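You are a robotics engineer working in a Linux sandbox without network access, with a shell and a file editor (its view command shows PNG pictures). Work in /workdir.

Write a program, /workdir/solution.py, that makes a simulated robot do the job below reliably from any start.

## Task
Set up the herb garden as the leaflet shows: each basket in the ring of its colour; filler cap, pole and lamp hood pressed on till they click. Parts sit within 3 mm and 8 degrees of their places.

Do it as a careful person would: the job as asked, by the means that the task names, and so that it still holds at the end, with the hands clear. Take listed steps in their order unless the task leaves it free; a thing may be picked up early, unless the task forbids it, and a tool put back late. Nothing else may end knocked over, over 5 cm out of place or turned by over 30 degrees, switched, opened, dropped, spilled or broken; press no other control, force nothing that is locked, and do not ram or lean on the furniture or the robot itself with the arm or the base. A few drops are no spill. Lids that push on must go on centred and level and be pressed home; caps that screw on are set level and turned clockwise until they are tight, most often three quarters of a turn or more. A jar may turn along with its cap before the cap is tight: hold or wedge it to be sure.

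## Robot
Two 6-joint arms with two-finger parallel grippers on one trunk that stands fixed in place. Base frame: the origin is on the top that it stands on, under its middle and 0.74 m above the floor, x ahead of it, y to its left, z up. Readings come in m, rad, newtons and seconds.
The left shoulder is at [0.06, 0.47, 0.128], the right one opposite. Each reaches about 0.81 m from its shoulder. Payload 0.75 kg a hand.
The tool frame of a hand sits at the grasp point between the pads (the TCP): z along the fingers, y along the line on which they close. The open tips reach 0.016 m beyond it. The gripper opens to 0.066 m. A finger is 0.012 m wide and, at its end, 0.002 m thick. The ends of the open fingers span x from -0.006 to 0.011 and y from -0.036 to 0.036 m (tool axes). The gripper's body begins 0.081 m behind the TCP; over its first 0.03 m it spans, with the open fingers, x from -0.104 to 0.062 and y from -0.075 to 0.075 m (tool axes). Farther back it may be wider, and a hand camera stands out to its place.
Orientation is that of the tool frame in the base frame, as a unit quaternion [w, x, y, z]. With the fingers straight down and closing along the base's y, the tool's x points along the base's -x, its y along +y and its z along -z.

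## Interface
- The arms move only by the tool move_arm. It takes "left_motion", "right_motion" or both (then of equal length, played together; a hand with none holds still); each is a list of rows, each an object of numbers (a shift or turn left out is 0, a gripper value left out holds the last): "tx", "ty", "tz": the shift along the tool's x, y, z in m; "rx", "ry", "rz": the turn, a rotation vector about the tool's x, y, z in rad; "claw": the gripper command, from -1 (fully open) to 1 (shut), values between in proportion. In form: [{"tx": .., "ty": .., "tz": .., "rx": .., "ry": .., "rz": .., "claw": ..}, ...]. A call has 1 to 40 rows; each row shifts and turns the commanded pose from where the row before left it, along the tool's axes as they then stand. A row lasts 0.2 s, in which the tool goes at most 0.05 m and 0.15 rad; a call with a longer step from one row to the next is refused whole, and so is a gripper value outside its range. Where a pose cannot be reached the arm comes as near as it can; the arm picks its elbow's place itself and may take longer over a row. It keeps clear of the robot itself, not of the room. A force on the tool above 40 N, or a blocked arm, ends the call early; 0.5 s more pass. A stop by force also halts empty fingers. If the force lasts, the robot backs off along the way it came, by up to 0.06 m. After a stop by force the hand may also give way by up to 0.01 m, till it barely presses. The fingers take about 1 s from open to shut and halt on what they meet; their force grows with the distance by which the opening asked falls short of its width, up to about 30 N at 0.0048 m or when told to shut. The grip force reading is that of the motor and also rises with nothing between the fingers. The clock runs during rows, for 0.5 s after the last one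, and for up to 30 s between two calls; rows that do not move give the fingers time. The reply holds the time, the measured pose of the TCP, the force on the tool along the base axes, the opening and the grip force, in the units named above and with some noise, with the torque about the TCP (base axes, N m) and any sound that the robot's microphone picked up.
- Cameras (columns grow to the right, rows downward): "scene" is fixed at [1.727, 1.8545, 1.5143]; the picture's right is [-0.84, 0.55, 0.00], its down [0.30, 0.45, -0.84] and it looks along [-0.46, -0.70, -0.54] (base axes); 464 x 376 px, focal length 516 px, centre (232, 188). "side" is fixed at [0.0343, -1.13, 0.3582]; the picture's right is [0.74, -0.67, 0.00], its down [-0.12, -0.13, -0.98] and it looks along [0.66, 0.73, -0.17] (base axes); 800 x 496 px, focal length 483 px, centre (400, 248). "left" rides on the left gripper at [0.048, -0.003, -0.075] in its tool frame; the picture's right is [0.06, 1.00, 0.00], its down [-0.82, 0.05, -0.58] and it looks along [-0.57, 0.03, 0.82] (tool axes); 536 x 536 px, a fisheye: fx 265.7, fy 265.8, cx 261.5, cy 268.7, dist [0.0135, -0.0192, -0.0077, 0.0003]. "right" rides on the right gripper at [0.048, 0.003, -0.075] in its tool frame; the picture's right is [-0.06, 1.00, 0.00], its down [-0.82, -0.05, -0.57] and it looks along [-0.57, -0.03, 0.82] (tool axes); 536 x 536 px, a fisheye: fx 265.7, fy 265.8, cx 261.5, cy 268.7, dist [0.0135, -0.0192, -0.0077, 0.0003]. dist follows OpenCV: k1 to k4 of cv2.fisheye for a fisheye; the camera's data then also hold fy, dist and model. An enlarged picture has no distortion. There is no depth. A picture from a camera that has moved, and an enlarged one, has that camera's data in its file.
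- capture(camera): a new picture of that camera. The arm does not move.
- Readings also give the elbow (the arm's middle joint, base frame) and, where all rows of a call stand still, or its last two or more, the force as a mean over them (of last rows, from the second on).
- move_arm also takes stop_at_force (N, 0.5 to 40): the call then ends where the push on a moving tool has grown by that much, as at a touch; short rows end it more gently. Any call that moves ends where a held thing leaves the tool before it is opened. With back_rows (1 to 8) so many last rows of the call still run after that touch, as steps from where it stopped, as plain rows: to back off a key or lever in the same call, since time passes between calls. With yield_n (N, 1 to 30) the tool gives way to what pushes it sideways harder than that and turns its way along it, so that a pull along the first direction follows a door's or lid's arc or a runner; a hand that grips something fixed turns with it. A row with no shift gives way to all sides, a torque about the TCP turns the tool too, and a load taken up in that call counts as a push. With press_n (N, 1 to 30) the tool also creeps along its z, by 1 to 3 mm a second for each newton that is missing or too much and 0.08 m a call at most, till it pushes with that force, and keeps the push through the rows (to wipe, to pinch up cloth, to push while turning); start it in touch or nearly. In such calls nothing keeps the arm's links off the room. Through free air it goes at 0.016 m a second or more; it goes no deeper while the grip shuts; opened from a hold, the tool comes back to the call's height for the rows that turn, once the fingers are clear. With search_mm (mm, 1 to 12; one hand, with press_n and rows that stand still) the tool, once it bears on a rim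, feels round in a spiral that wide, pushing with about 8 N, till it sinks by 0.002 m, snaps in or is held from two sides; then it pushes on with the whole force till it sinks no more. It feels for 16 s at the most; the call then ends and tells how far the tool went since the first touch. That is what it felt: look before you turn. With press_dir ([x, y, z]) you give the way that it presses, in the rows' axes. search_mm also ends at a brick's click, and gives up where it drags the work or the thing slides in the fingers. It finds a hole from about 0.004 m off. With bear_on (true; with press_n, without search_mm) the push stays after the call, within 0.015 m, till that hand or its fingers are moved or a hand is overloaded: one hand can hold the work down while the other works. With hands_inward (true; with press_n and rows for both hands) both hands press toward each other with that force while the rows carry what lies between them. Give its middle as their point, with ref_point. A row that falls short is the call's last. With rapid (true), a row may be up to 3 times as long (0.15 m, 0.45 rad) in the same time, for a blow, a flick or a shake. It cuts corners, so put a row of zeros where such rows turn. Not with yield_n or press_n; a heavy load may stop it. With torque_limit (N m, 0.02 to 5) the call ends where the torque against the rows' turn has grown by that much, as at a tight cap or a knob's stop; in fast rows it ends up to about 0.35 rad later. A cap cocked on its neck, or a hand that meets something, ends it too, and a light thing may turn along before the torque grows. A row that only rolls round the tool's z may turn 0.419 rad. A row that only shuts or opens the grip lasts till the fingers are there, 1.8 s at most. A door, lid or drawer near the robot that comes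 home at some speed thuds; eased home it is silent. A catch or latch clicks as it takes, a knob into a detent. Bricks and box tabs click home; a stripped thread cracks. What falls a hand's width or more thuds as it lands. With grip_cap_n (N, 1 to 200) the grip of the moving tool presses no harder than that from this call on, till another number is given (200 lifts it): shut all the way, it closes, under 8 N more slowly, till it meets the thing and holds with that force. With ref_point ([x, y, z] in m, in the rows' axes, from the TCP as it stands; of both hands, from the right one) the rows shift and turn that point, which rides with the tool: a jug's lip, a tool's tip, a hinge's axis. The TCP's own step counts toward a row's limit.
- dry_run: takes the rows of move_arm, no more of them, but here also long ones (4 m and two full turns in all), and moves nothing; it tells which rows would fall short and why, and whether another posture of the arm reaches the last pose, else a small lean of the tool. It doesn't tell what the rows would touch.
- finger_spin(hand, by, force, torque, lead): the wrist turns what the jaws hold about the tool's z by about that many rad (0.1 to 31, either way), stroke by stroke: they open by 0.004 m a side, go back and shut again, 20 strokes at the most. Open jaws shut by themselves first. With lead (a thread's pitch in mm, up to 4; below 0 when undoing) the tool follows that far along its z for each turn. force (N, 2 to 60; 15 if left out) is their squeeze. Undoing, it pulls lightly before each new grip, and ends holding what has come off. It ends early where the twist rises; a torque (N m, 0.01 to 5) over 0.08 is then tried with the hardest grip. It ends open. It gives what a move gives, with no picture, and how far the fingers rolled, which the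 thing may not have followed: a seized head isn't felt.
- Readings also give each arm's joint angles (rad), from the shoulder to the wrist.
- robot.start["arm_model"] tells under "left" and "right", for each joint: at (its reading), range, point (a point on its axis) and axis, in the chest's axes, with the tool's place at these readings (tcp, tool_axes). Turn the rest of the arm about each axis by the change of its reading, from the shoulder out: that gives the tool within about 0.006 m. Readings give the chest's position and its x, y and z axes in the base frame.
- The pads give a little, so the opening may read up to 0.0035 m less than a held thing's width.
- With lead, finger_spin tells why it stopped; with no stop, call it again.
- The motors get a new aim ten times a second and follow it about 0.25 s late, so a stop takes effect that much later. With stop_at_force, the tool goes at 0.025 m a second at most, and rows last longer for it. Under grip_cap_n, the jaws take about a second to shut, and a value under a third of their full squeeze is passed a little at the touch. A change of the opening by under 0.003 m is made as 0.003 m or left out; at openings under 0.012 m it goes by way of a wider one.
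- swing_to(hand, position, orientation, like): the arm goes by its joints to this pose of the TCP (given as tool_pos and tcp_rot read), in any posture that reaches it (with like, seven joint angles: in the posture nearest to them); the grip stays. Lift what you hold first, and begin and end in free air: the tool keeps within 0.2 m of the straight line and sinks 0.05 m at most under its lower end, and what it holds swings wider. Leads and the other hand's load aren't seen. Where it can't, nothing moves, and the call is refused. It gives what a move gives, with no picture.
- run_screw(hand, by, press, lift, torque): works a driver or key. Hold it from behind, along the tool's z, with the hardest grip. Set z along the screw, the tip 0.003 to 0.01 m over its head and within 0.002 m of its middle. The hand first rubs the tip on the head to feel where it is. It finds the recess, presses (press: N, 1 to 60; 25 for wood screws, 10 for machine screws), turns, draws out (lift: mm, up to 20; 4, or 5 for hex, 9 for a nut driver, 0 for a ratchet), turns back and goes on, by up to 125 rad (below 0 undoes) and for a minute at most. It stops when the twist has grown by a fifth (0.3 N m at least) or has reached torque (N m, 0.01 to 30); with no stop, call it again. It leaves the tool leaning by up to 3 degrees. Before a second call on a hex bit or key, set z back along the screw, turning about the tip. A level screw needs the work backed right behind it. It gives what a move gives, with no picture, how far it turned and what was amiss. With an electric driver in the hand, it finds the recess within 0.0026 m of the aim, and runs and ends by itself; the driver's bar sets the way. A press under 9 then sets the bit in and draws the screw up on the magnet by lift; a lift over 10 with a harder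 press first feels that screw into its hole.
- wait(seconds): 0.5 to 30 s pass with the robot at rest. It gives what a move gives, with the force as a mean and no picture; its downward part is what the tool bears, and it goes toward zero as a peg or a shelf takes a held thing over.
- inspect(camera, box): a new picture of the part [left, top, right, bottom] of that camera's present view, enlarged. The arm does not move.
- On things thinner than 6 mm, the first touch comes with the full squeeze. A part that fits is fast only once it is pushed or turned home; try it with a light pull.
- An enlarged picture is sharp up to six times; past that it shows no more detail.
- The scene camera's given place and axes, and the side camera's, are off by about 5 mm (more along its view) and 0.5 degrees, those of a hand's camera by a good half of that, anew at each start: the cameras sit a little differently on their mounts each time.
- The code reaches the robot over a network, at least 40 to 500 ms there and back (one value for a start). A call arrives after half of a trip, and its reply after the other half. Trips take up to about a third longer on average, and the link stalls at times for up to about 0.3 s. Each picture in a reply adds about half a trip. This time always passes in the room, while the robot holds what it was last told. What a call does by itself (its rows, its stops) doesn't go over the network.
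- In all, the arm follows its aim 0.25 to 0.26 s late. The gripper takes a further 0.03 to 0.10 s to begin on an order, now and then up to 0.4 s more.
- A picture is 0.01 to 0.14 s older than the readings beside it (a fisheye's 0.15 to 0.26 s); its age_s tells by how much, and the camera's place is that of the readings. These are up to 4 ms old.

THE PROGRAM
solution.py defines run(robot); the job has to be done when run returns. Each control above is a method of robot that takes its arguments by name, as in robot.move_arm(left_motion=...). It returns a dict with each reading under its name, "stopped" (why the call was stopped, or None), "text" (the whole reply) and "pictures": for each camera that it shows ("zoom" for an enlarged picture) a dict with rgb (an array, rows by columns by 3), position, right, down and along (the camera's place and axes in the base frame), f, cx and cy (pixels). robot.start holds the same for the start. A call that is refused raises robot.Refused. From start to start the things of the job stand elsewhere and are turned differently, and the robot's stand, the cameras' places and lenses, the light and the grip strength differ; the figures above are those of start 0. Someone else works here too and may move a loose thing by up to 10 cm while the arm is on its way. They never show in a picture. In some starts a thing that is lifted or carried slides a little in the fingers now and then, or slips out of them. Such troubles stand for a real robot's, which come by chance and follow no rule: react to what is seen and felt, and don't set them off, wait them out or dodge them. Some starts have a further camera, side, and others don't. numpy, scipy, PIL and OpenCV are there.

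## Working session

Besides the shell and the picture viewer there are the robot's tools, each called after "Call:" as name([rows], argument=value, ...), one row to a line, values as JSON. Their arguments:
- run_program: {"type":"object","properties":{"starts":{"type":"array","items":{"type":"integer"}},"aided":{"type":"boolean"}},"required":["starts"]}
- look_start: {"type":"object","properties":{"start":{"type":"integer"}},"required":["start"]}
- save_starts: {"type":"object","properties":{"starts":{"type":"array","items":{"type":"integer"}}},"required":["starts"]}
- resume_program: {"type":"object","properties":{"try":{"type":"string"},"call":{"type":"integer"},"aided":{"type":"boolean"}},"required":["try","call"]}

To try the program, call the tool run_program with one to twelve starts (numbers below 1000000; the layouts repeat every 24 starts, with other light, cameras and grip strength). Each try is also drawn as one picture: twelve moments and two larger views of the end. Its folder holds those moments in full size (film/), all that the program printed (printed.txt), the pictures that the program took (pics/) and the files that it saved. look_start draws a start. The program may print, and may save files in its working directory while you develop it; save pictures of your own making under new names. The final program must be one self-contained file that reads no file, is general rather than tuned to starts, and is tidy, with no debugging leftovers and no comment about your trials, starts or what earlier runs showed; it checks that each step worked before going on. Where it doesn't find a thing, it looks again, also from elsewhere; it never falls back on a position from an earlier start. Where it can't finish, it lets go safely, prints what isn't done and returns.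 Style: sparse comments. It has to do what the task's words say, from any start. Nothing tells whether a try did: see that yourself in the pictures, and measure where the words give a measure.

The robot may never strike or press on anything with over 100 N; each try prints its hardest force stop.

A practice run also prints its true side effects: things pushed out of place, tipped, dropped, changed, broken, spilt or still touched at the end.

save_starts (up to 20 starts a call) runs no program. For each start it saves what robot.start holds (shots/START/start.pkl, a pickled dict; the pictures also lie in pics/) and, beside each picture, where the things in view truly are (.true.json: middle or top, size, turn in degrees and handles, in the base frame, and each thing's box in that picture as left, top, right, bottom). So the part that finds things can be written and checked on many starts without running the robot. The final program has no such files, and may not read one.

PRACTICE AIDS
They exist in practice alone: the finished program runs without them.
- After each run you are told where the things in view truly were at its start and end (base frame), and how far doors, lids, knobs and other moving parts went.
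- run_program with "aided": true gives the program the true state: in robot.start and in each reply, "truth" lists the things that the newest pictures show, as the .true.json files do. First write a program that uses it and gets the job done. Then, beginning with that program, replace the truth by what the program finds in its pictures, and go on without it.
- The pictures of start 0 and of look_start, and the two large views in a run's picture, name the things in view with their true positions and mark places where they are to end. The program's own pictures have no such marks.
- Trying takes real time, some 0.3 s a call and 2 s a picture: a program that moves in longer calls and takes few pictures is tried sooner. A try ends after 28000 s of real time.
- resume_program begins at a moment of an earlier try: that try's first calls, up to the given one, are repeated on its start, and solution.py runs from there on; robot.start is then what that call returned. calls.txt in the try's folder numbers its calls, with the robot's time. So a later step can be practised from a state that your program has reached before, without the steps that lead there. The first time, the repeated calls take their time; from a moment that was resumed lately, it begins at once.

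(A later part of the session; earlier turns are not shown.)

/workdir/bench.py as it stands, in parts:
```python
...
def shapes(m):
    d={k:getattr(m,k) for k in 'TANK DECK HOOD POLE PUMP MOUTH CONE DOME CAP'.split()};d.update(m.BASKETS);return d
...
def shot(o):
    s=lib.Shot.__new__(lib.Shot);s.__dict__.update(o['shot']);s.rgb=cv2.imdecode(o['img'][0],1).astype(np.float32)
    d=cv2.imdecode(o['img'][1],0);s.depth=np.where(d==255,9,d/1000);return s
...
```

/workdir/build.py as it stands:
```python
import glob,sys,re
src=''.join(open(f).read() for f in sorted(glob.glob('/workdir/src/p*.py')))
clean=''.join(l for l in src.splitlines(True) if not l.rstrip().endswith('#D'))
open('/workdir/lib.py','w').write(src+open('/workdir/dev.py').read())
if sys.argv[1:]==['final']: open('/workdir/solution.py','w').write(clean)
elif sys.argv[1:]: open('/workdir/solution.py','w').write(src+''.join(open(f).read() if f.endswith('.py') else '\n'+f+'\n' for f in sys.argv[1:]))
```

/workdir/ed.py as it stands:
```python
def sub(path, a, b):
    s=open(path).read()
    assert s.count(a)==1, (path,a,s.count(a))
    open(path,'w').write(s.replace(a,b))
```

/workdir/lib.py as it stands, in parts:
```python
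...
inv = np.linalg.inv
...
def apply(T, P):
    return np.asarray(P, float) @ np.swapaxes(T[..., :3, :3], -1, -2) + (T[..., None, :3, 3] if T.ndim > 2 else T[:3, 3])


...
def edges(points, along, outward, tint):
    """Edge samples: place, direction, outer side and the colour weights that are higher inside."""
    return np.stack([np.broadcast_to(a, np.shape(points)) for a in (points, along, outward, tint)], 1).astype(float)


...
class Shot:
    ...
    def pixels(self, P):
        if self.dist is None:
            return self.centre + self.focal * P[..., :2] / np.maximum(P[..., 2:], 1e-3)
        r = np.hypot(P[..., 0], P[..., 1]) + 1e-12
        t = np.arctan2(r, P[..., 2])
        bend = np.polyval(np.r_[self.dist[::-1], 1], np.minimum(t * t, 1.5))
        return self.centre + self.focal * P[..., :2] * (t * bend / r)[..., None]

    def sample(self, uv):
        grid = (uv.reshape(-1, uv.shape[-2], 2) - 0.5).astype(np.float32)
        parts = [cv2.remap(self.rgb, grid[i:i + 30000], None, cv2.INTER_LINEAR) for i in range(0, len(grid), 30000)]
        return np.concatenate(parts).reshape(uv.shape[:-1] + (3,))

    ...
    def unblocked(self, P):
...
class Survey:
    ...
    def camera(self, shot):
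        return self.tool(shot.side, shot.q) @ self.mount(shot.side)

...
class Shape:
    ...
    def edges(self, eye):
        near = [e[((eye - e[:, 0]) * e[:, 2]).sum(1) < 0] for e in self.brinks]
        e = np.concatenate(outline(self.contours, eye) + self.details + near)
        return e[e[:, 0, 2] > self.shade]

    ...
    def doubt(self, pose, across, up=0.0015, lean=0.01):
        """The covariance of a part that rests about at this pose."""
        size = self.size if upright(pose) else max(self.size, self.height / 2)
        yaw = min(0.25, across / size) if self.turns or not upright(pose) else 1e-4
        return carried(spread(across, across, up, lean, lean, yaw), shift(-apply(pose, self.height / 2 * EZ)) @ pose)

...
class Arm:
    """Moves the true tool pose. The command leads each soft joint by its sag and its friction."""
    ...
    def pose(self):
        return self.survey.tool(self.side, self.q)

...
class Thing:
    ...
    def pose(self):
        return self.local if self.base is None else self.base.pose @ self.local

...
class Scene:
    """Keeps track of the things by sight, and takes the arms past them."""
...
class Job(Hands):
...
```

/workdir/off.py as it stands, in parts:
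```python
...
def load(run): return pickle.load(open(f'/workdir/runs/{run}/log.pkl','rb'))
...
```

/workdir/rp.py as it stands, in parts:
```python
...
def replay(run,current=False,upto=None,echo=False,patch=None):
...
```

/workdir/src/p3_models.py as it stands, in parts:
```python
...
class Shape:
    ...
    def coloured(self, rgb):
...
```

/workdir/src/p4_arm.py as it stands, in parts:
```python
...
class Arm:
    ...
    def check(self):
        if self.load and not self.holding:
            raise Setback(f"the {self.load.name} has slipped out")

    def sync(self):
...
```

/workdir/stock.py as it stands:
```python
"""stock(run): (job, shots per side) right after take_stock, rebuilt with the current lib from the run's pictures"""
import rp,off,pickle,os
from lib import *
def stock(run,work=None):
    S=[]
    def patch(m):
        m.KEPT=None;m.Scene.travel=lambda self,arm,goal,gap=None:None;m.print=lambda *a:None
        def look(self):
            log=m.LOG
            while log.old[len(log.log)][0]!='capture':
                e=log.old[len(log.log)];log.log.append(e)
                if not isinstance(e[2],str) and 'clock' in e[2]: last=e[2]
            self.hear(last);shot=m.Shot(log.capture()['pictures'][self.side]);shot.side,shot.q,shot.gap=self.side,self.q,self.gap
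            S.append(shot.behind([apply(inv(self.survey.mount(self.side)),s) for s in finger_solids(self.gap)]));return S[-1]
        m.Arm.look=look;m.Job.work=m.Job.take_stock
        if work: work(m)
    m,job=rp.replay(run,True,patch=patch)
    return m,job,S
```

```bash
cd /workdir && export OMP_NUM_THREADS=1 && cat > a.py <<'E'
from ed import sub
sub('src/p4_arm.py','''        if self.load and not self.holding:
''','''        if self.load and not self.holding:
            self.aim = None
''')
E
python3 a.py && python3 build.py && cat > b2.py <<'E'
import stock,sys,time,collections
for run in sys.argv[1:]:
    t=time.time()
    m,job,S=stock.stock(run)
    sc=[float(l.split()[2]) for l in m._out if ' found ' in l]
    print(run,'lost',[t.name for t in job.things if t.lost],len(sc),[round(s,2) for s in sc],round(time.time()-t),flush=True)
E
(python3 b2.py 014_start14 014_start19 013_start0 013_start1 013_start2 013_start3 015_start22 > /tmp/s1.txt 2>&1 &) ; python3 b2.py 013_start4 013_start6 013_start7 013_start8 014_start20 014_start21 015_start23 > /tmp/s2.txt 2>&1; sleep 20; cat /tmp/s1.txt /tmp/s2.txt
```

```text
014_start14 lost [] 18 [0.97, 0.88, 0.98, 0.84, 0.88, 0.98, 0.98, 0.97, 0.97, 0.93, 1.0, 0.93, 0.92, 0.91, 0.91, 0.9, 0.95, 0.91] 45
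014_start19 lost [] 21 [0.96, 0.98, 0.99, 0.9, 0.91, 1.0, 1.0, 0.98, 0.96, 0.92, 0.74, 0.67, 0.67, 0.95, 0.96, 0.95, 0.91, 0.91, 0.89, 0.96, 0.96] 42
013_start0 lost [] 19 [0.94, 0.93, 0.93, 0.98, 0.9, 1.0, 0.99, 0.97, 0.91, 0.9, 0.67, 1.0, 0.97, 0.94, 0.93, 0.85, 0.84, 0.94, 0.97] 39
013_start1 lost [] 19 [0.98, 0.97, 1.0, 0.92, 0.96, 1.0, 1.0, 0.99, 0.96, 0.9, 0.67, 0.98, 0.94, 0.93, 0.92, 0.9, 0.85, 0.9, 0.89] 39
013_start2 lost [] 18 [0.96, 0.98, 0.97, 0.83, 0.96, 1.0, 1.0, 0.96, 0.83, 0.81, 1.0, 0.97, 0.96, 0.94, 0.91, 0.89, 0.87, 0.98] 37
013_start3 lost [] 18 [0.98, 0.94, 0.98, 0.97, 0.93, 1.0, 1.0, 0.98, 0.97, 0.9, 1.0, 0.93, 0.93, 0.93, 0.92, 0.91, 0.93, 0.97] 39
015_start22 lost [] 18 [0.95, 0.96, 0.9, 0.84, 0.88, 1.0, 1.0, 0.95, 0.92, 0.87, 1.0, 0.96, 0.91, 0.89, 0.86, 0.85, 0.96, 0.93] 37
013_start4 lost ['pump'] 17 [0.99, 0.97, 0.99, 0.9, 0.89, 1.0, 1.0, 0.99, 0.97, 0.94, 0.95, 0.93, 0.93, 0.9, 0.9, 0.97, 0.92] 39
013_start6 lost [] 19 [0.95, 0.92, 0.99, 0.94, 0.93, 0.94, 0.94, 0.93, 0.83, 0.81, 0.74, 1.0, 0.96, 0.94, 0.92, 0.87, 0.8, 0.95, 0.96] 40
013_start7 lost [] 18 [1.0, 0.97, 0.99, 0.98, 0.96, 0.99, 0.97, 0.96, 0.95, 0.9, 1.0, 0.93, 0.92, 0.92, 0.89, 0.83, 0.92, 0.87] 38
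013_start8 lost [] 19 [0.9, 0.94, 0.98, 0.87, 0.9, 0.99, 0.94, 0.93, 0.93, 0.9, 1.0, 0.96, 0.93, 0.88, 0.85, 0.84, 0.94, 0.96, 0.73] 44
014_start20 lost ['pump', 'dome', 'dome', 'dome', 'dome', 'dome'] 15 [0.98, 0.96, 0.99, 0.95, 0.96, 1.0, 0.98, 0.96, 0.95, 0.9, 0.91, 0.96, 0.72, 0.68, 0.67] 36
014_start21 lost [] 18 [0.98, 0.98, 0.99, 0.89, 0.96, 1.0, 0.99, 0.98, 0.98, 0.81, 1.0, 0.96, 0.92, 0.91, 0.91, 0.83, 0.91, 0.91] 39
015_start23 lost [] 18 [0.99, 0.98, 0.99, 0.99, 0.96, 0.99, 0.99, 0.98, 0.98, 0.9, 1.0, 0.95, 0.93, 0.92, 0.86, 0.85, 0.96, 0.93] 39
```

```bash
cd /workdir && export OMP_NUM_THREADS=1 && grep -E "found|SEEK" runs/014_start20/dbg.txt | head -30 | cut -c1-100; cat > b2.py <<'E'
import stock,sys,time,collections,numpy as np
def work(m):
    old=m.Scene.fit
    def fit(self,shot,shape,pose,cov,itself=None):
        f=old(self,shot,shape,pose,cov,itself)
        if shape in(m.PUMP,m.DOME,m.CAP) and f.support>.8 and f.share>.4: print('PUMP' if shape is m.PUMP else 'DOME' if shape is m.DOME else 'CAP',f.pose[:2,3].round(2),round(f.support,2),shape.coloured(f.colours).mean().round(2),np.median(f.colours,0).round(),shot.rgb[100:400,100:400].mean((0,1)).round())
        return f
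    m.Scene.fit=fit
for run in sys.argv[1:]:
    m,job,S=stock.stock(run,work)
E
python3 b2.py 013_start4 | grep PUMP > /tmp/s1.txt & python3 b2.py 014_start20 | head -40; wait; cat /tmp/s1.txt
```

```text
  56   found 0.977 [ 0.6091 -0.2257  0.0025] 32.3 0.0234
  56   found 0.959 [ 0.534  -0.2839  0.0021] 27.6 0.0256
  56   found 0.989 [ 0.6107 -0.3424  0.001 ] -0.612 0.0193
  56   found 0.947 [ 0.6104 -0.1083  0.0023] 33.9 0.00464
  56   found 0.956 [ 0.5045 -0.1618  0.0032] 66.7 0.0237
  56   found 1 [ 0.6102 -0.2839  0.0022] 17.1 0.0054
  56   found 0.981 [ 0.534  -0.3415  0.0029] -0.972 0.0133
  56   found 0.963 [ 0.5033 -0.2217  0.0033] 57.5 0.00683
  56   found 0.947 [ 0.5341 -0.1087  0.0039] 65.5 0.0148
  56   found 0.9 [ 0.596  -0.1531  0.0024] 24.2 0.00118
  56   found 0.97 [0.5396 0.4405 0.0024] 86.4 0.0525
  56   found 0.963 [0.6152 0.3808 0.0039] -21.7 0.0173
  56   found 0.931 [0.6031 0.2903 0.0038] -39.2 0.0169
  56   found 0.9 [0.5126 0.3648 0.0041] -38.9 0.0208
  56   found 0.893 [0.5289 0.2958 0.0046] -49.4 0.0277
  56   found 0.891 [0.6149 0.4394 0.0019] -9.11 0.0208
  56   found 0.908 [0.5433 0.5163 0.002 ] 85.8 0.0067
  56   found 0.964 [0.618  0.5093 0.0028] 7.71 0.0102
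PUMP [0.54 0.44] 0.99 0.04 [54. 45. 37.] [160. 124.  93.]
PUMP [0.54 0.44] 0.98 0.0 [51. 39. 29.] [138. 105.  78.]
PUMP [0.54 0.44] 1.0 0.0 [43. 33. 25.] [135. 108.  86.]
PUMP [0.54 0.44] 1.0 0.01 [56. 46. 39.] [139. 106.  78.]
DOME [0.62 0.38] 0.97 0.0 [155. 136. 113.] [160. 124.  93.]
DOME [0.53 0.29] 0.82 0.1 [154. 137. 116.] [160. 124.  93.]
DOME [0.51 0.36] 0.81 0.0 [156. 139. 116.] [160. 124.  93.]
DOME [0.61 0.44] 0.92 0.02 [156. 137. 113.] [160. 124.  93.]
DOME [0.62 0.38] 0.94 0.01 [154. 136. 114.] [160. 124.  93.]
DOME [0.62 0.38] 0.95 0.03 [148. 131. 108.] [138. 105.  78.]
DOME [0.6  0.29] 0.97 0.05 [142. 121.  97.] [138. 105.  78.]
DOME [0.52 0.36] 0.83 0.17 [146. 130. 109.] [138. 105.  78.]
DOME [0.62 0.37] 0.87 0.0 [148. 131. 110.] [138. 105.  78.]
DOME [0.51 0.37] 0.93 0.05 [147. 131. 110.] [135. 108.  86.]
DOME [0.62 0.38] 0.95 0.03 [151. 131. 108.] [135. 108.  86.]
DOME [0.62 0.44] 0.95 0.02 [152. 133. 111.] [135. 108.  86.]
DOME [0.53 0.3 ] 0.94 0.18 [151. 135. 111.] [135. 108.  86.]
DOME [0.61 0.29] 0.92 0.06 [151. 133. 109.] [135. 108.  86.]
DOME [0.51 0.36] 0.92 0.11 [148. 130. 109.] [135. 108.  86.]
DOME [0.51 0.36] 0.92 0.0 [149. 132. 111.] [139. 106.  78.]
DOME [0.53 0.3 ] 0.89 0.0 [152. 132. 109.] [139. 106.  78.]
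DOME [0.62 0.38] 0.86 0.01 [145. 126. 104.] [139. 106.  78.]
DOME [0.6  0.29] 0.85 0.02 [150. 131. 110.] [139. 106.  78.]
DOME [0.62 0.38] 0.86 0.1 [144. 126. 106.] [139. 106.  78.]
DOME [0.51 0.36] 0.92 0.0 [148. 131. 111.] [139. 106.  78.]
CAP [0.62 0.51] 0.96 0.88 [241. 211. 190.] [160. 124.  93.]
CAP [0.62 0.51] 1.0 0.83 [222. 193. 172.] [138. 105.  78.]
CAP [0.62 0.51] 0.93 0.67 [228. 199. 175.] [135. 108.  86.]
PUMP [0.54 0.47] 1.0 0.57 [49. 44. 40.] [151. 126.  97.]
PUMP [0.54 0.47] 1.0 0.57 [49. 44. 39.] [151. 126.  97.]
PUMP [0.54 0.47] 1.0 0.41 [47. 42. 35.] [124. 102.  79.]
PUMP [0.54 0.47] 1.0 0.14 [39. 34. 27.] [144. 124. 102.]
PUMP [0.54 0.47] 0.92 0.17 [41. 34. 28.] [144. 124. 102.]
PUMP [0.54 0.47] 1.0 0.57 [52. 47. 42.] [138. 113.  89.]
PUMP [0.54 0.47] 1.0 0.56 [51. 47. 42.] [138. 113.  89.]
```

```bash
cd /workdir && cat rp.py off.py tru.py drift.py ed.py; ls old; grep -n "def agree" -A18 old/014.py
```

```text
"""python3 rp.py RUN [calls or name filter] : replays a run with its own (or -lib: the current) code and draws fits"""
import sys,os,types,pickle,glob
sys.path.insert(0,'/workdir')
import off
from off import np
def replay(run,current=False,upto=None,echo=False,patch=None):
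    d=f'/workdir/runs/{run}';n=run.split('_')[0]
    src='/workdir/lib.py' if current else (d+'/solution.py' if os.path.exists(d+'/solution.py') else f'/workdir/old/{n}.py')
    m=types.ModuleType('m');exec(compile(open(src).read(),src,'exec'),m.__dict__)
    m.KEPT=[];m.ECHO=echo;m.LOG=m.Logged(None,pickle.load(open(d+'/log.pkl','rb')),upto)
    if patch: patch(m)
    job=m.Job(m.LOG)
    try: job.work()
    except m.EndOfLog: pass
    except Exception as e: print('ended:',repr(e))
    return m,job
if __name__=='__main__':
    a=sys.argv[2:];cur='-lib' in a;a=[x for x in a if x!='-lib']
    calls=[int(x) for x in a if x.isdigit()];names=[x for x in a if not x.isdigit()]
    m,job=replay(sys.argv[1],cur,max(calls) if calls else None)
    K=[k for k in m.KEPT if (not calls or k[0] in calls) and (not names or any(x in k[4] for x in names))]
    off.kept(K,4 if len(K)<=12 else 6,440 if len(K)<=12 else 300,gamma=.75)
from lib import *
import pickle,json,glob
from PIL import Image
np.set_printoptions(linewidth=200,suppress=True)
def show(ims,cols,out='/tmp/m.png'):
    h=max(i.shape[0] for i in ims);w=max(i.shape[1] for i in ims);rows=-(-len(ims)//cols)
    m=np.zeros((rows*h,cols*w,3),np.uint8)
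    for k,i in enumerate(ims): m[k//cols*h:k//cols*h+i.shape[0],k%cols*w:k%cols*w+i.shape[1]]=i
    cv2.imwrite(out,m[...,::-1])
def load(run): return pickle.load(open(f'/workdir/runs/{run}/log.pkl','rb'))
def rpose(r,h):
    q=r[h+'_tcp_rot'];T=shift(r[h+'_tool_pos']);T[:3,:3]=Rotation.from_quat([*q[1:],q[0]]).as_matrix();return T
def mounts(s):
    st=pickle.load(open(f'/workdir/shots/{s%24}/start.pkl','rb'))
    return {h:inv(rpose(st,h))@Shot(st['pictures'][h]).read for h in SIDE}
def mkshot(pic,h,sv,gap=.066):
    s=Shot(pic);s.side=h;s.q=backward(h,s.read@inv(sv.mounts[h]));s.gap=gap
    s.blockers=[apply(inv(sv.mount(h)),f) for f in finger_solids(gap)];return s
def pic(path):
    c=json.load(open(path+'.json'));c={k:np.array(v) if isinstance(v,list) else v for k,v in c.items()};c['rgb']=np.array(Image.open(path+'.png').convert('RGB'));return c
def draw(sh,T,e,scale=1,im=None,col=(255,0,255),all=False,gamma=1):
    if im is None: im=cv2.resize((255*(np.clip(sh.rgb,0,255)/255)**gamma).astype(np.uint8),None,fx=scale,fy=scale,interpolation=cv2.INTER_CUBIC)
    if callable(e): e=e(inv(T)[:3,3])
    P=apply(T,e[:,0] if e.ndim==3 else e)
    if not all: P=P[sh.shows(P)]
    for u in sh.pixels(P)*scale:
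        if abs(u).max()<5000: cv2.circle(im,(int(u[0]*16-8),int(u[1]*16-8)),14,col,-1,cv2.LINE_AA,4)
    return im
def rect(sh,T,w,h,res,step=.01,gamma=1):
    "plane z=0 of T (camera frame)"
    A,B=np.meshgrid(np.arange(-w/2,w/2,res)+res/2,np.arange(h/2,-h/2,-res)-res/2)
    im=(255*(np.clip(sh.sample(sh.pixels(apply(T,np.stack([A,B,0*A],-1)))),0,255)/255)**gamma).astype(np.uint8)
    H,W=im.shape[:2]
    for k in range(-40,41):
        if not step: break
        x=int(round(W/2+k*step/res));y=int(round(H/2+k*step/res));col=(255,0,0) if k%5==0 else (0,255,255)
        if 0<=x<W: im[::6,x]=col
        if 0<=y<H: im[y,::6]=col
    return im
def logshots(run,sv=None):
    L=pickle.load(open(f'/workdir/runs/{run}/log.pkl','rb'))
    def dress(p): return {a:(cv2.imdecode(b,1) if a=='rgb' else b) for a,b in p.items()}
    st=dict(L[0][2]);st['pictures']={k:dress(p) for k,p in st['pictures'].items()}
    if sv is None: sv=Survey({h:mount_of(st,h) for h in SIDE})
    class R: start=st
    arms={h:Arm(R,h,sv) for h in SIDE};out=[]
    for n,(name,kw,r) in enumerate(L):
        if isinstance(r,str): continue
        if 'clock' in r:
            for a in arms.values(): a.hear(r)
        if name in('capture','inspect'):
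            h=kw['camera'];s=Shot(dress(r['pictures'][h if name=='capture' else 'zoom']));a=arms[h]
            s.side,s.q,s.gap,s.n,s.truth=h,a.q,a.gap,n,r.get('truth');s.other=arms['left' if h=='right' else 'right'].q
            out.append(s)
    return sv,out
def fing(s,sv): return s.behind([apply(inv(sv.mount(s.side)),f) for f in finger_solids(s.gap)])
def crop(sh,T,model,size=536,pad=20,span=3,gamma=1):
    "enlarged view of a fit: green ok, red off by >1px, blue no edge; picture turned upright"
    e=model(inv(T)[:3,3]);e=e[sh.shows(apply(T,e[:,0]))]
    if len(e)==0: return np.zeros((size,size,3),np.uint8)
    uv=sh.pixels(apply(T,e[:,0]));f,n,ok=sh.measure(T,e,span);r=((f-uv)*n).sum(1)
    c=(uv.min(0)+uv.max(0))/2;w=(uv.max(0)-uv.min(0)).max()+2*pad;k=size/w
    M=np.array([[-k,0,size/2+k*(c[0]-.5)-.5],[0,-k,size/2+k*(c[1]-.5)-.5]])
    im=cv2.warpAffine((255*(np.clip(sh.rgb,0,255)/255)**gamma).astype(np.uint8),M,(size,size),flags=cv2.INTER_CUBIC)
    for u,o,x in zip(uv,ok,r):
        p=size/2-k*(u-c)-.5;cv2.circle(im,(int(p[0]*16),int(p[1]*16)),22,(0,0,255) if not o else (0,255,0) if abs(x)<1 else (255,0,0),-1,cv2.LINE_AA,4)
    return im
def kept(items,cols=4,size=480,**kw):
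    ims=[]
    for n,s,f,shape,name in items:
        e=shape.edges(inv(f.T)[:3,3]);e=e[s.unblocked(apply(f.T,e[:,0]))]
        im=crop(s,f.T,lambda eye:e,size,**kw);cv2.putText(im,'%d %s %.2f/%.2f'%(n,name,f.support,f.share),(4,16),0,.55,(255,255,0),2);ims.append(im)
    show(ims,cols)
import pickle,sys
L=pickle.load(open(f'/workdir/runs/{sys.argv[1]}/log.pkl','rb'));a,b=int(sys.argv[2]),int(sys.argv[3]);last={}
for n,(name,kw,r) in enumerate(L):
    if isinstance(r,str) or not a<=n<=b: continue
    for t in r.get('truth') or []:
        if any(x in t['name'] for x in sys.argv[4:]):
            key=(t['name'],tuple(t['centre']),t['tilt'])
            if key not in last: last[key]=1;print(n,name,t['name'],t['centre'],t['yaw'],t['tilt'])
"""drift.py RUN: per kind, true minus believed at the second look, last trim residual and drift while sinking (radial, tangential; mm)"""
import off,glob,re,sys,collections
from off import np
from lib import *
R=collections.defaultdict(list)
v=lambda r:np.array(r[r.index('[')+1:r.index(']')].split(),float)
names={'dome':'sprouting dome','cone':'peat cone','basket':'seed basket','pump':'water pump'}
for d in sorted(glob.glob(f'runs/{sys.argv[1]}_start*')):
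    L=open(d+'/dbg.txt').read().split('\n');log=off.load(d[5:]);kind=None
    for i,l in enumerate(L):
        m=re.search(r'carry (\w+) (.*?) \[',l)
        if m: side,kind=m.group(1),m.group(2).split()[-1];seat=np.array(l[l.rindex('[')+1:l.rindex(']')].split(),float);u=unit((seat-SHOULDER[side])[:2]);B=np.array([u,[-u[1],u[0]]]);done=False
        if kind and not done and 'at place' in l:
            done=True;j=i-1
            while 'trim' in L[j] or 'holds' in L[j]: j-=1
            n=int(L[j].split()[0]);first=-v(L[j+1])[:2];last=-v(L[i-1])[:2]
            h=next(x for x in L[i:] if 'holds' in x);k=L.index(h,i)
            tr=log[n][2]['truth'];err=np.full(2,np.nan)
            if kind in names:
                c=[t for t in tr if names[kind] in t['name'] and t['centre'][2]>seat[2]+.028];D=[t for t in tr if t['name']=='herb garden tank']
                if c and D:
                    T=flat(*D[0]['centre'],np.radians(D[0]['yaw']))@shift(0,-.0135,0);c=max(c,key=lambda t:t['centre'][2])
                    p=apply(inv(T),c['centre'])[:2];q=min([np.zeros(2)] if kind=='pump' else [np.array(a[:2]) for a in RINGS.values()],key=lambda a:norm(a-p))
                    if norm(p-q)<.008: err=B@((p-q)*1e3-first)
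            R[kind].append(np.r_[err,B@last,B@v(h)[:2]-B@last,v(h)[2],'BLOCKED' in L[k+1],float(L[i-1].split()[-1])])
for k,a in R.items():
    a=np.array(a);ok=a[:,7]==0
    print('%-7s'%k,len(a),'err',np.nanmean(a[:,:2],0).round(1),np.nanstd(a[:,:2],0).round(1),'trim',a[:,2:4].mean(0).round(1),a[:,2:4].std(0).round(1),'drift',a[ok,4:6].mean(0).round(1),a[ok,4:6].std(0).round(1),'blocked',(~ok).sum())
    if k=='dome': print(a[~ok].round(1))
def sub(path, a, b):
    s=open(path).read()
    assert s.count(a)==1, (path,a,s.count(a))
    open(path,'w').write(s.replace(a,b))
011.py
014.py
015.py
src_011
972:    def agree(self, shots, shape, pose, cov):
973-        """Fits a part to one shot after the other; gives how well they agree on it, and its pose."""
974-        supports = []
975-        for shot in shots:
976-            fit = self.fit(shot, shape, pose, cov)
977-            painted = fit.share > 0.4 and shape.painted(shot, fit.T)
978-            if not supports and not (fit.good and painted):
979-                return 0.0, pose
980-            if fit.share > 0.4:
981-                supports.append(fit.support * (1 if painted else 0.7))
982-            if fit.good:
983-                pose, cov = fit.pose, 0.1 * cov + 4 * fit.cov
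984-        if not supports or not self.vacant(apply(pose, shape.core)):
985-            return 0.0, pose
986-        return np.mean(sorted(supports)[-3:]) - 0.1 * (len(supports) < 2), pose
987-
988-    def discover(self, shots, shape, centre, half, stance, lean=0.01):
989-        """The places at which the shots agree on such a part, as scores and poses, best first."""
990-        found = []
```

```bash
cd /workdir && export OMP_NUM_THREADS=1 && grep -n "def coloured" -A7 old/014.py; cat > b2.py <<'E'
import rp,sys,pickle,numpy as np,lib,glob,bench
from lib import *
out={}
for run in sys.argv[2:]:
    S=[]
    def patch(m):
        m.KEPT=None;m.print=lambda *a:None;m.Job.work=m.Job.take_stock
        old=m.Arm.look
        def look(self): S.append(old(self));return S[-1]
        m.Arm.look=look
    m,job=rp.replay(run,patch=patch)
    names={id(v):k for k,v in bench.shapes(m).items()};rows=[]
    for i,s in enumerate(S):
        cam=job.survey.camera(s)
        for t in job.things:
            if t.lost: continue
            k=names[id(t.shape)];shape=bench.shapes(lib)[k]
            f=job.fit(s,t.shape,t.pose,t.shape.doubt(t.pose,.002),t)
            if f.support>.7 and f.share>.35:
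                e=shape.edges(inv(f.T)[:3,3]);e=e[s.unblocked(apply(f.T,e[:,0]))]
                rows.append((s.side,i,k,s.sample(s.pixels(apply(f.T,e[None,:,0]-0.003*e[:,2])))[0]))
    out[run]=rows
pickle.dump(out,open(sys.argv[1],'wb'))
E
R=($(ls runs | grep -E "^01[345]")); N=${#R[@]}; echo $N; (timeout 570 python3 b2.py /tmp/c1.pkl ${R[@]:0:14} > /tmp/s1.txt 2>&1 &); timeout 570 python3 b2.py /tmp/c2.pkl ${R[@]:14} 2>&1 | tail -5; cat /tmp/s1.txt
```

```text
586:    def coloured(self, rgb):
587-        if self.paint is None:
588-            return np.ones(rgb.shape[:-1], bool)
589-        seen, paint = (rgb + 1).sum(-1), np.array(self.paint)
590-        off = norm((rgb + 1) / seen[..., None] - paint / paint.sum(), axis=-1)
591-        return (off < 0.05 + 0.2 * np.ptp(paint) / paint.sum()) & (0.35 * paint.sum() < seen) & (seen < 2.4 * paint.sum())
592-
593-    def painted(self, shot, T):
28
```

```bash
cd /workdir && export OMP_NUM_THREADS=1 && sleep 15; cat > a.py <<'E'
import pickle,numpy as np,collections
np.set_printoptions(linewidth=200,suppress=True,precision=2)
D={**pickle.load(open('/tmp/c1.pkl','rb')),**pickle.load(open('/tmp/c2.pkl','rb'))}
def ratio(c): c=np.median(c,0)+1;return np.r_[c[0]/c[1],c[2]/c[1],c[1]]
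for side,kinds in(('left',['TANK','HOOD','PUMP','DOME','CAP']),('right',['TANK','CONE','green','yellow'])):
    print(side,kinds)
    for run,rows in D.items():
        s='%-12s'%run
        for k in kinds:
            c=[r[3] for r in rows if r[0]==side and r[2]==k]
            s+=' | %.2f %.2f %3d'%tuple(ratio(np.concatenate(c))) if c else ' | '+' '*13
        print(s)
E
python3 a.py
```

```text
Traceback (most recent call last):
  File "/workdir/a.py", line 3, in <module>
    D={**pickle.load(open('/tmp/c1.pkl','rb')),**pickle.load(open('/tmp/c2.pkl','rb'))}
                                                             ~~~~^^^^^^^^^^^^^^^^^^^^
FileNotFoundError: [Errno 2] No such file or directory: '/tmp/c2.pkl'
```

```bash
cd /workdir && export OMP_NUM_THREADS=1 && R=($(ls runs | grep -E "^01[345]")); (nohup python3 b2.py /tmp/c2.pkl ${R[@]:14:7} > /tmp/s1.txt 2>&1 &); python3 b2.py /tmp/c3.pkl ${R[@]:21} 2>&1 | tail -3; sleep 30; ls -la /tmp/c?.pkl; sed -i "s#^D=.*#import glob\nD={k:v for f in sorted(glob.glob('/tmp/c?.pkl')) for k,v in pickle.load(open(f,'rb')).items()}#" a.py; python3 a.py
```

```text
-rw-r--r-- 1 agent agent 2087349 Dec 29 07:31 /tmp/c1.pkl
-rw-r--r-- 1 agent agent 1054729 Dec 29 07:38 /tmp/c2.pkl
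-rw-r--r-- 1 agent agent 1078763 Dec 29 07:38 /tmp/c3.pkl
left ['TANK', 'HOOD', 'PUMP', 'DOME', 'CAP']
013_start0   | 1.04 0.96 170 | 1.01 0.99 212 | 1.02 0.96  42 | 0.99 0.91 122 | 1.03 0.95 187
013_start1   | 1.02 0.96 186 | 1.00 0.98 222 | 1.03 0.91  45 | 0.98 0.90 137 | 1.01 0.94 180
013_start2   | 1.06 0.92 163 | 1.03 0.95 212 | 1.06 0.91  38 | 1.01 0.87 123 | 1.05 0.92 164
013_start3   | 1.02 0.92 185 | 1.00 0.95 235 | 1.04 0.85  43 | 0.99 0.86 135 | 1.02 0.92 206
013_start4   | 1.08 0.92 211 | 1.05 0.95 236 | 1.12 0.87  43 | 1.05 0.86 140 | 1.07 0.93 216
013_start6   | 1.01 0.97 185 | 1.00 1.00 224 | 1.02 0.97  44 | 0.98 0.93 137 | 1.02 0.96 184
013_start7   | 1.04 0.95 218 | 1.02 0.98 242 | 1.05 0.92  49 | 1.01 0.91 146 | 1.04 0.96 200
013_start8   | 1.03 0.96 199 | 1.01 1.00 228 | 1.03 0.96  45 | 0.99 0.92 142 | 1.01 0.96 195
014_start10  | 1.06 0.91 213 | 1.03 0.95 226 | 1.07 0.88  47 | 1.01 0.87 143 | 1.03 0.93 222
014_start12  | 1.07 0.94 203 | 1.01 0.98 253 | 1.09 0.93  50 | 1.02 0.89 155 | 1.06 0.95 211
014_start13  | 1.08 0.91 158 | 1.06 0.94 176 | 1.11 0.86  29 | 1.05 0.86 106 | 1.07 0.92 165
014_start14  | 0.97 0.98 173 | 0.95 1.01 195 | 0.97 0.95  35 | 0.93 0.94 119 | 0.96 1.00 181
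014_start15  | 1.04 0.89 177 | 1.02 0.93 200 | 1.05 0.89  42 | 1.01 0.85 122 | 1.06 0.88 163
014_start16  | 1.05 0.95 202 | 1.03 0.97 234 | 1.08 0.93  48 | 1.01 0.89 140 | 1.05 0.93 200
014_start17  | 1.01 0.95 202 | 0.99 0.98 236 | 1.01 0.94  52 | 0.96 0.91 147 | 0.99 0.97 226
014_start18  | 1.03 0.92 192 | 1.00 0.98 248 | 1.02 0.93  50 | 0.98 0.89 148 | 1.02 0.92 193
014_start19  | 1.05 0.94 169 | 1.03 0.98 217 | 1.04 0.96  39 | 1.02 0.89 125 | 1.06 0.95 182
014_start20  | 1.16 0.89 189 | 1.13 0.91 207 | 1.25 0.82  42 | 1.13 0.83 133 | 1.16 0.86 175
014_start21  | 1.04 0.93 176 | 1.02 0.97 218 | 1.04 0.92  43 | 1.00 0.89 129 | 1.03 0.95 179
014_start9   | 1.02 0.98 241 | 1.00 1.00 254 | 1.03 0.99  52 | 1.00 0.92 161 | 1.03 0.96 199
015_start11  | 1.00 0.97 227 | 1.00 0.99 254 | 1.02 0.94  55 | 0.97 0.91 161 | 1.01 0.95 215
015_start14  | 0.97 0.98 174 | 0.95 1.01 195 | 0.96 0.95  35 | 0.93 0.94 118 | 0.95 0.99 181
015_start15  | 1.05 0.90 177 | 1.02 0.93 200 | 1.05 0.90  42 | 1.01 0.85 122 | 1.05 0.90 175
015_start18  | 1.03 0.93 193 | 1.00 0.98 248 | 1.00 0.92  50 | 0.98 0.89 148 | 1.02 0.93 190
015_start19  | 1.06 0.94 168 | 1.03 0.97 216 | 1.04 0.96  39 | 1.02 0.89 125 | 1.04 0.94 171
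015_start22  | 1.05 0.95 206 | 1.02 0.98 238 | 1.04 0.95  47 | 1.01 0.91 142 | 1.04 0.95 194
015_start23  | 1.04 0.95 216 | 1.01 0.97 236 | 1.06 0.90  43 | 1.00 0.89 145 | 1.02 0.94 190
015_start5   | 1.07 0.93 189 | 1.04 0.96 224 | 1.08 0.91  44 | 1.03 0.88 136 | 1.05 0.93 209
right ['TANK', 'CONE', 'green', 'yellow']
013_start0   | 1.01 0.98 189 | 1.30 0.80  39 | 0.45 0.52 124 | 1.21 0.29 141
013_start1   | 0.93 1.03 222 | 1.14 0.86  48 | 0.41 0.54 119 | 1.10 0.28 168
013_start2   | 1.06 0.92 193 | 1.38 0.73  42 | 0.48 0.49 133 | 1.29 0.23 155
013_start3   | 1.06 0.93 203 | 1.35 0.73  44 | 0.46 0.50 138 | 1.28 0.25 151
013_start4   | 1.03 0.94 236 | 1.31 0.76  53 | 0.42 0.48 142 | 1.23 0.25 172
013_start6   | 0.96 1.00 232 | 1.20 0.84  54 | 0.40 0.53 150 | 1.15 0.28 179
013_start7   | 1.01 1.00 217 | 1.28 0.84  51 | 0.42 0.51 142 | 1.23 0.26 172
013_start8   | 1.01 0.97 210 | 1.28 0.81  49 | 0.46 0.53 124 | 1.22 0.27 163
014_start10  | 1.05 0.93 190 | 1.33 0.74  44 | 0.46 0.49 129 | 1.24 0.24 162
014_start12  | 1.01 0.96 210 | 1.25 0.79  50 | 0.43 0.50 136 | 1.21 0.25 172
014_start13  | 1.03 0.96 224 | 1.31 0.77  46 | 0.44 0.50 132 | 1.25 0.26 159
014_start14  | 1.03 0.96 233 | 1.31 0.77  55 | 0.48 0.53 173 | 1.23 0.27 181
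014_start15  | 1.00 0.93 212 | 1.29 0.76  42 | 0.43 0.50 142 | 1.20 0.24 161
014_start16  | 1.05 0.92 213 | 1.34 0.73  44 | 0.45 0.47 114 | 1.26 0.23 155
014_start17  | 1.00 0.96 206 | 1.24 0.79  53 | 0.41 0.50 146 | 1.21 0.26 172
014_start18  | 1.07 0.93 207 | 1.37 0.74  52 | 0.46 0.48 139 | 1.28 0.25 166
014_start19  | 1.03 0.95 202 | 1.31 0.77  46 | 0.43 0.49 134 | 1.24 0.24 149
014_start20  | 1.03 0.95 206 | 1.31 0.76  48 | 0.45 0.49 132 | 1.25 0.26 158
014_start21  | 1.03 0.95 174 | 1.34 0.76  36 | 0.43 0.49 119 | 1.25 0.23 127
014_start9   | 1.09 0.95 184 | 1.36 0.78  51 | 0.45 0.50 147 | 1.27 0.25 162
015_start11  | 1.08 0.90 214 | 1.40 0.69  49 | 0.47 0.47 143 | 1.31 0.24 165
015_start14  | 1.02 0.96 234 | 1.31 0.77  55 | 0.48 0.53 173 | 1.23 0.27 181
015_start15  | 0.99 0.93 220 | 1.28 0.76  42 | 0.43 0.50 142 | 1.20 0.24 162
015_start18  | 1.07 0.93 208 | 1.37 0.74  53 | 0.46 0.47 140 | 1.28 0.25 166
015_start19  | 1.03 0.94 203 | 1.30 0.77  46 | 0.42 0.49 135 | 1.24 0.24 150
015_start22  | 1.06 0.96 212 | 1.31 0.78  53 | 0.46 0.50 138 | 1.27 0.26 165
015_start23  | 1.05 0.92 205 | 1.35 0.75  47 | 0.44 0.48 148 | 1.25 0.25 171
015_start5   | 1.06 0.94 210 | 1.36 0.75  44 | 0.45 0.50 135 | 1.27 0.24 163
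```

```bash
cd /workdir && export OMP_NUM_THREADS=1 && cat > a.py <<'E'
import pickle,numpy as np,collections,glob,lib,bench
np.set_printoptions(linewidth=200,suppress=True,precision=2)
D={k:v for f in sorted(glob.glob('/tmp/c?.pkl')) for k,v in pickle.load(open(f,'rb')).items()}
C=collections.defaultdict(list);G={}
for run,rows in D.items():
    for side in('left','right'):
        G[run,side]=g=np.array([208,200,189])/np.median(np.concatenate([r[3] for r in rows if r[0]==side and r[2]=='TANK']),0)
        for r in rows:
            if r[0]==side: C[r[2]].append(r[3]*g)
pickle.dump(G,open('/tmp/gains.pkl','wb'))
S=bench.shapes(lib)
for k,cs in C.items():
    if S[k].paint is None: continue
    med=np.array([np.median(c,0) for c in cs]);p=np.median(med,0);old=S[k].paint
    a=[S[k].coloured(c).mean() for c in cs];S[k].paint=tuple(p);b=[S[k].coloured(c).mean() for c in cs]
    print(k,len(cs),old,p.round(),'sum range',np.percentile(med.sum(1)/p.sum(),[0,2,98,100]),'old',np.percentile(a,[0,2,10]),'new',np.percentile(b,[0,2,10]))
    print('    others',{o:round(float(np.percentile([S[k].coloured(c).mean() for c in C[o]],95)),2) for o in C if o!=k})
E
python3 a.py
```

```text
PUMP 157 (45, 44, 43) [51. 48. 45.] sum range [0.57 0.61 1.89 1.94] old [0.13 0.25 0.37] new [0.35 0.47 0.66]
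    others {'HOOD': 0.02, 'TANK': 0.13, 'DOME': 0.32, 'POLE': 0.64, 'CAP': 0.25, 'DECK': 0.09, 'green': 0.0, 'purple': 0.0, 'CONE': 0.09, 'blue': 0.05, 'yellow': 0.0, 'red': 0.0}
DOME 963 (142, 146, 138) [142. 141. 127.] sum range [0.8  0.86 1.17 1.23] old [0.56 0.82 0.96] new [0.84 1.   1.  ]
    others {'HOOD': 1.0, 'TANK': 1.0, 'PUMP': 1.0, 'POLE': 0.98, 'CAP': 1.0, 'DECK': 0.05, 'green': 0.0, 'purple': 0.0, 'CONE': 0.05, 'blue': 0.01, 'yellow': 0.0, 'red': 0.0}
CAP 157 (190, 185, 176) [218. 210. 196.] sum range [0.68 0.72 1.22 1.24] old [0.88 0.98 1.  ] new [0.86 0.96 1.  ]
    others {'HOOD': 1.0, 'TANK': 1.0, 'PUMP': 0.76, 'DOME': 1.0, 'POLE': 0.81, 'DECK': 0.04, 'green': 0.0, 'purple': 0.01, 'CONE': 0.01, 'blue': 0.01, 'yellow': 0.0, 'red': 0.0}
green 169 (25, 70, 30) [ 67. 139.  71.] sum range [0.57 0.6  1.49 1.57] old [0.6  0.72 0.82] new [0.63 0.76 0.84]
    others {'HOOD': 0.0, 'TANK': 0.0, 'PUMP': 0.0, 'DOME': 0.0, 'POLE': 0.0, 'CAP': 0.0, 'DECK': 0.32, 'purple': 0.0, 'CONE': 0.0, 'blue': 0.0, 'yellow': 0.0, 'red': 0.0}
purple 132 (85, 48, 108) [126.  80. 143.] sum range [0.77 0.89 1.18 1.26] old [0.72 0.8  0.89] new [0.72 0.88 0.92]
    others {'HOOD': 0.19, 'TANK': 0.01, 'PUMP': 0.11, 'DOME': 0.0, 'POLE': 0.05, 'CAP': 0.0, 'DECK': 0.3, 'green': 0.0, 'CONE': 0.0, 'blue': 0.04, 'yellow': 0.0, 'red': 0.0}
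CONE 910 (56, 42, 33) [67. 51. 38.] sum range [0.45 0.61 1.47 1.74] old [0.31 0.62 0.86] new [0.35 0.68 0.89]
    others {'HOOD': 0.02, 'TANK': 0.08, 'PUMP': 0.91, 'DOME': 0.13, 'POLE': 0.71, 'CAP': 0.17, 'DECK': 0.08, 'green': 0.06, 'purple': 0.03, 'blue': 0.0, 'yellow': 0.01, 'red': 0.11}
blue 178 (17, 52, 96) [ 57. 106. 165.] sum range [0.55 0.63 1.17 1.31] old [0.57 0.7  0.91] new [0.72 0.83 0.97]
    others {'HOOD': 0.0, 'TANK': 0.0, 'PUMP': 0.0, 'DOME': 0.0, 'POLE': 0.0, 'CAP': 0.0, 'DECK': 0.27, 'green': 0.0, 'purple': 0.0, 'CONE': 0.0, 'yellow': 0.0, 'red': 0.0}
yellow 169 (130, 100, 14) [206. 167.  49.] sum range [0.53 0.62 1.27 1.32] old [1. 1. 1.] new [1. 1. 1.]
    others {'HOOD': 0.0, 'TANK': 0.13, 'PUMP': 0.63, 'DOME': 0.13, 'POLE': 0.88, 'CAP': 0.13, 'DECK': 0.33, 'green': 0.07, 'purple': 0.0, 'CONE': 0.87, 'blue': 0.0, 'red': 0.04}
red 158 (135, 35, 27) [168.  63.  51.] sum range [0.63 0.68 1.34 1.49] old [0.72 0.87 1.  ] new [0.97 0.98 1.  ]
    others {'HOOD': 0.0, 'TANK': 0.01, 'PUMP': 0.02, 'DOME': 0.0, 'POLE': 0.25, 'CAP': 0.0, 'DECK': 0.36, 'green': 0.0, 'purple': 0.03, 'CONE': 1.0, 'blue': 0.0, 'yellow': 0.0}
```

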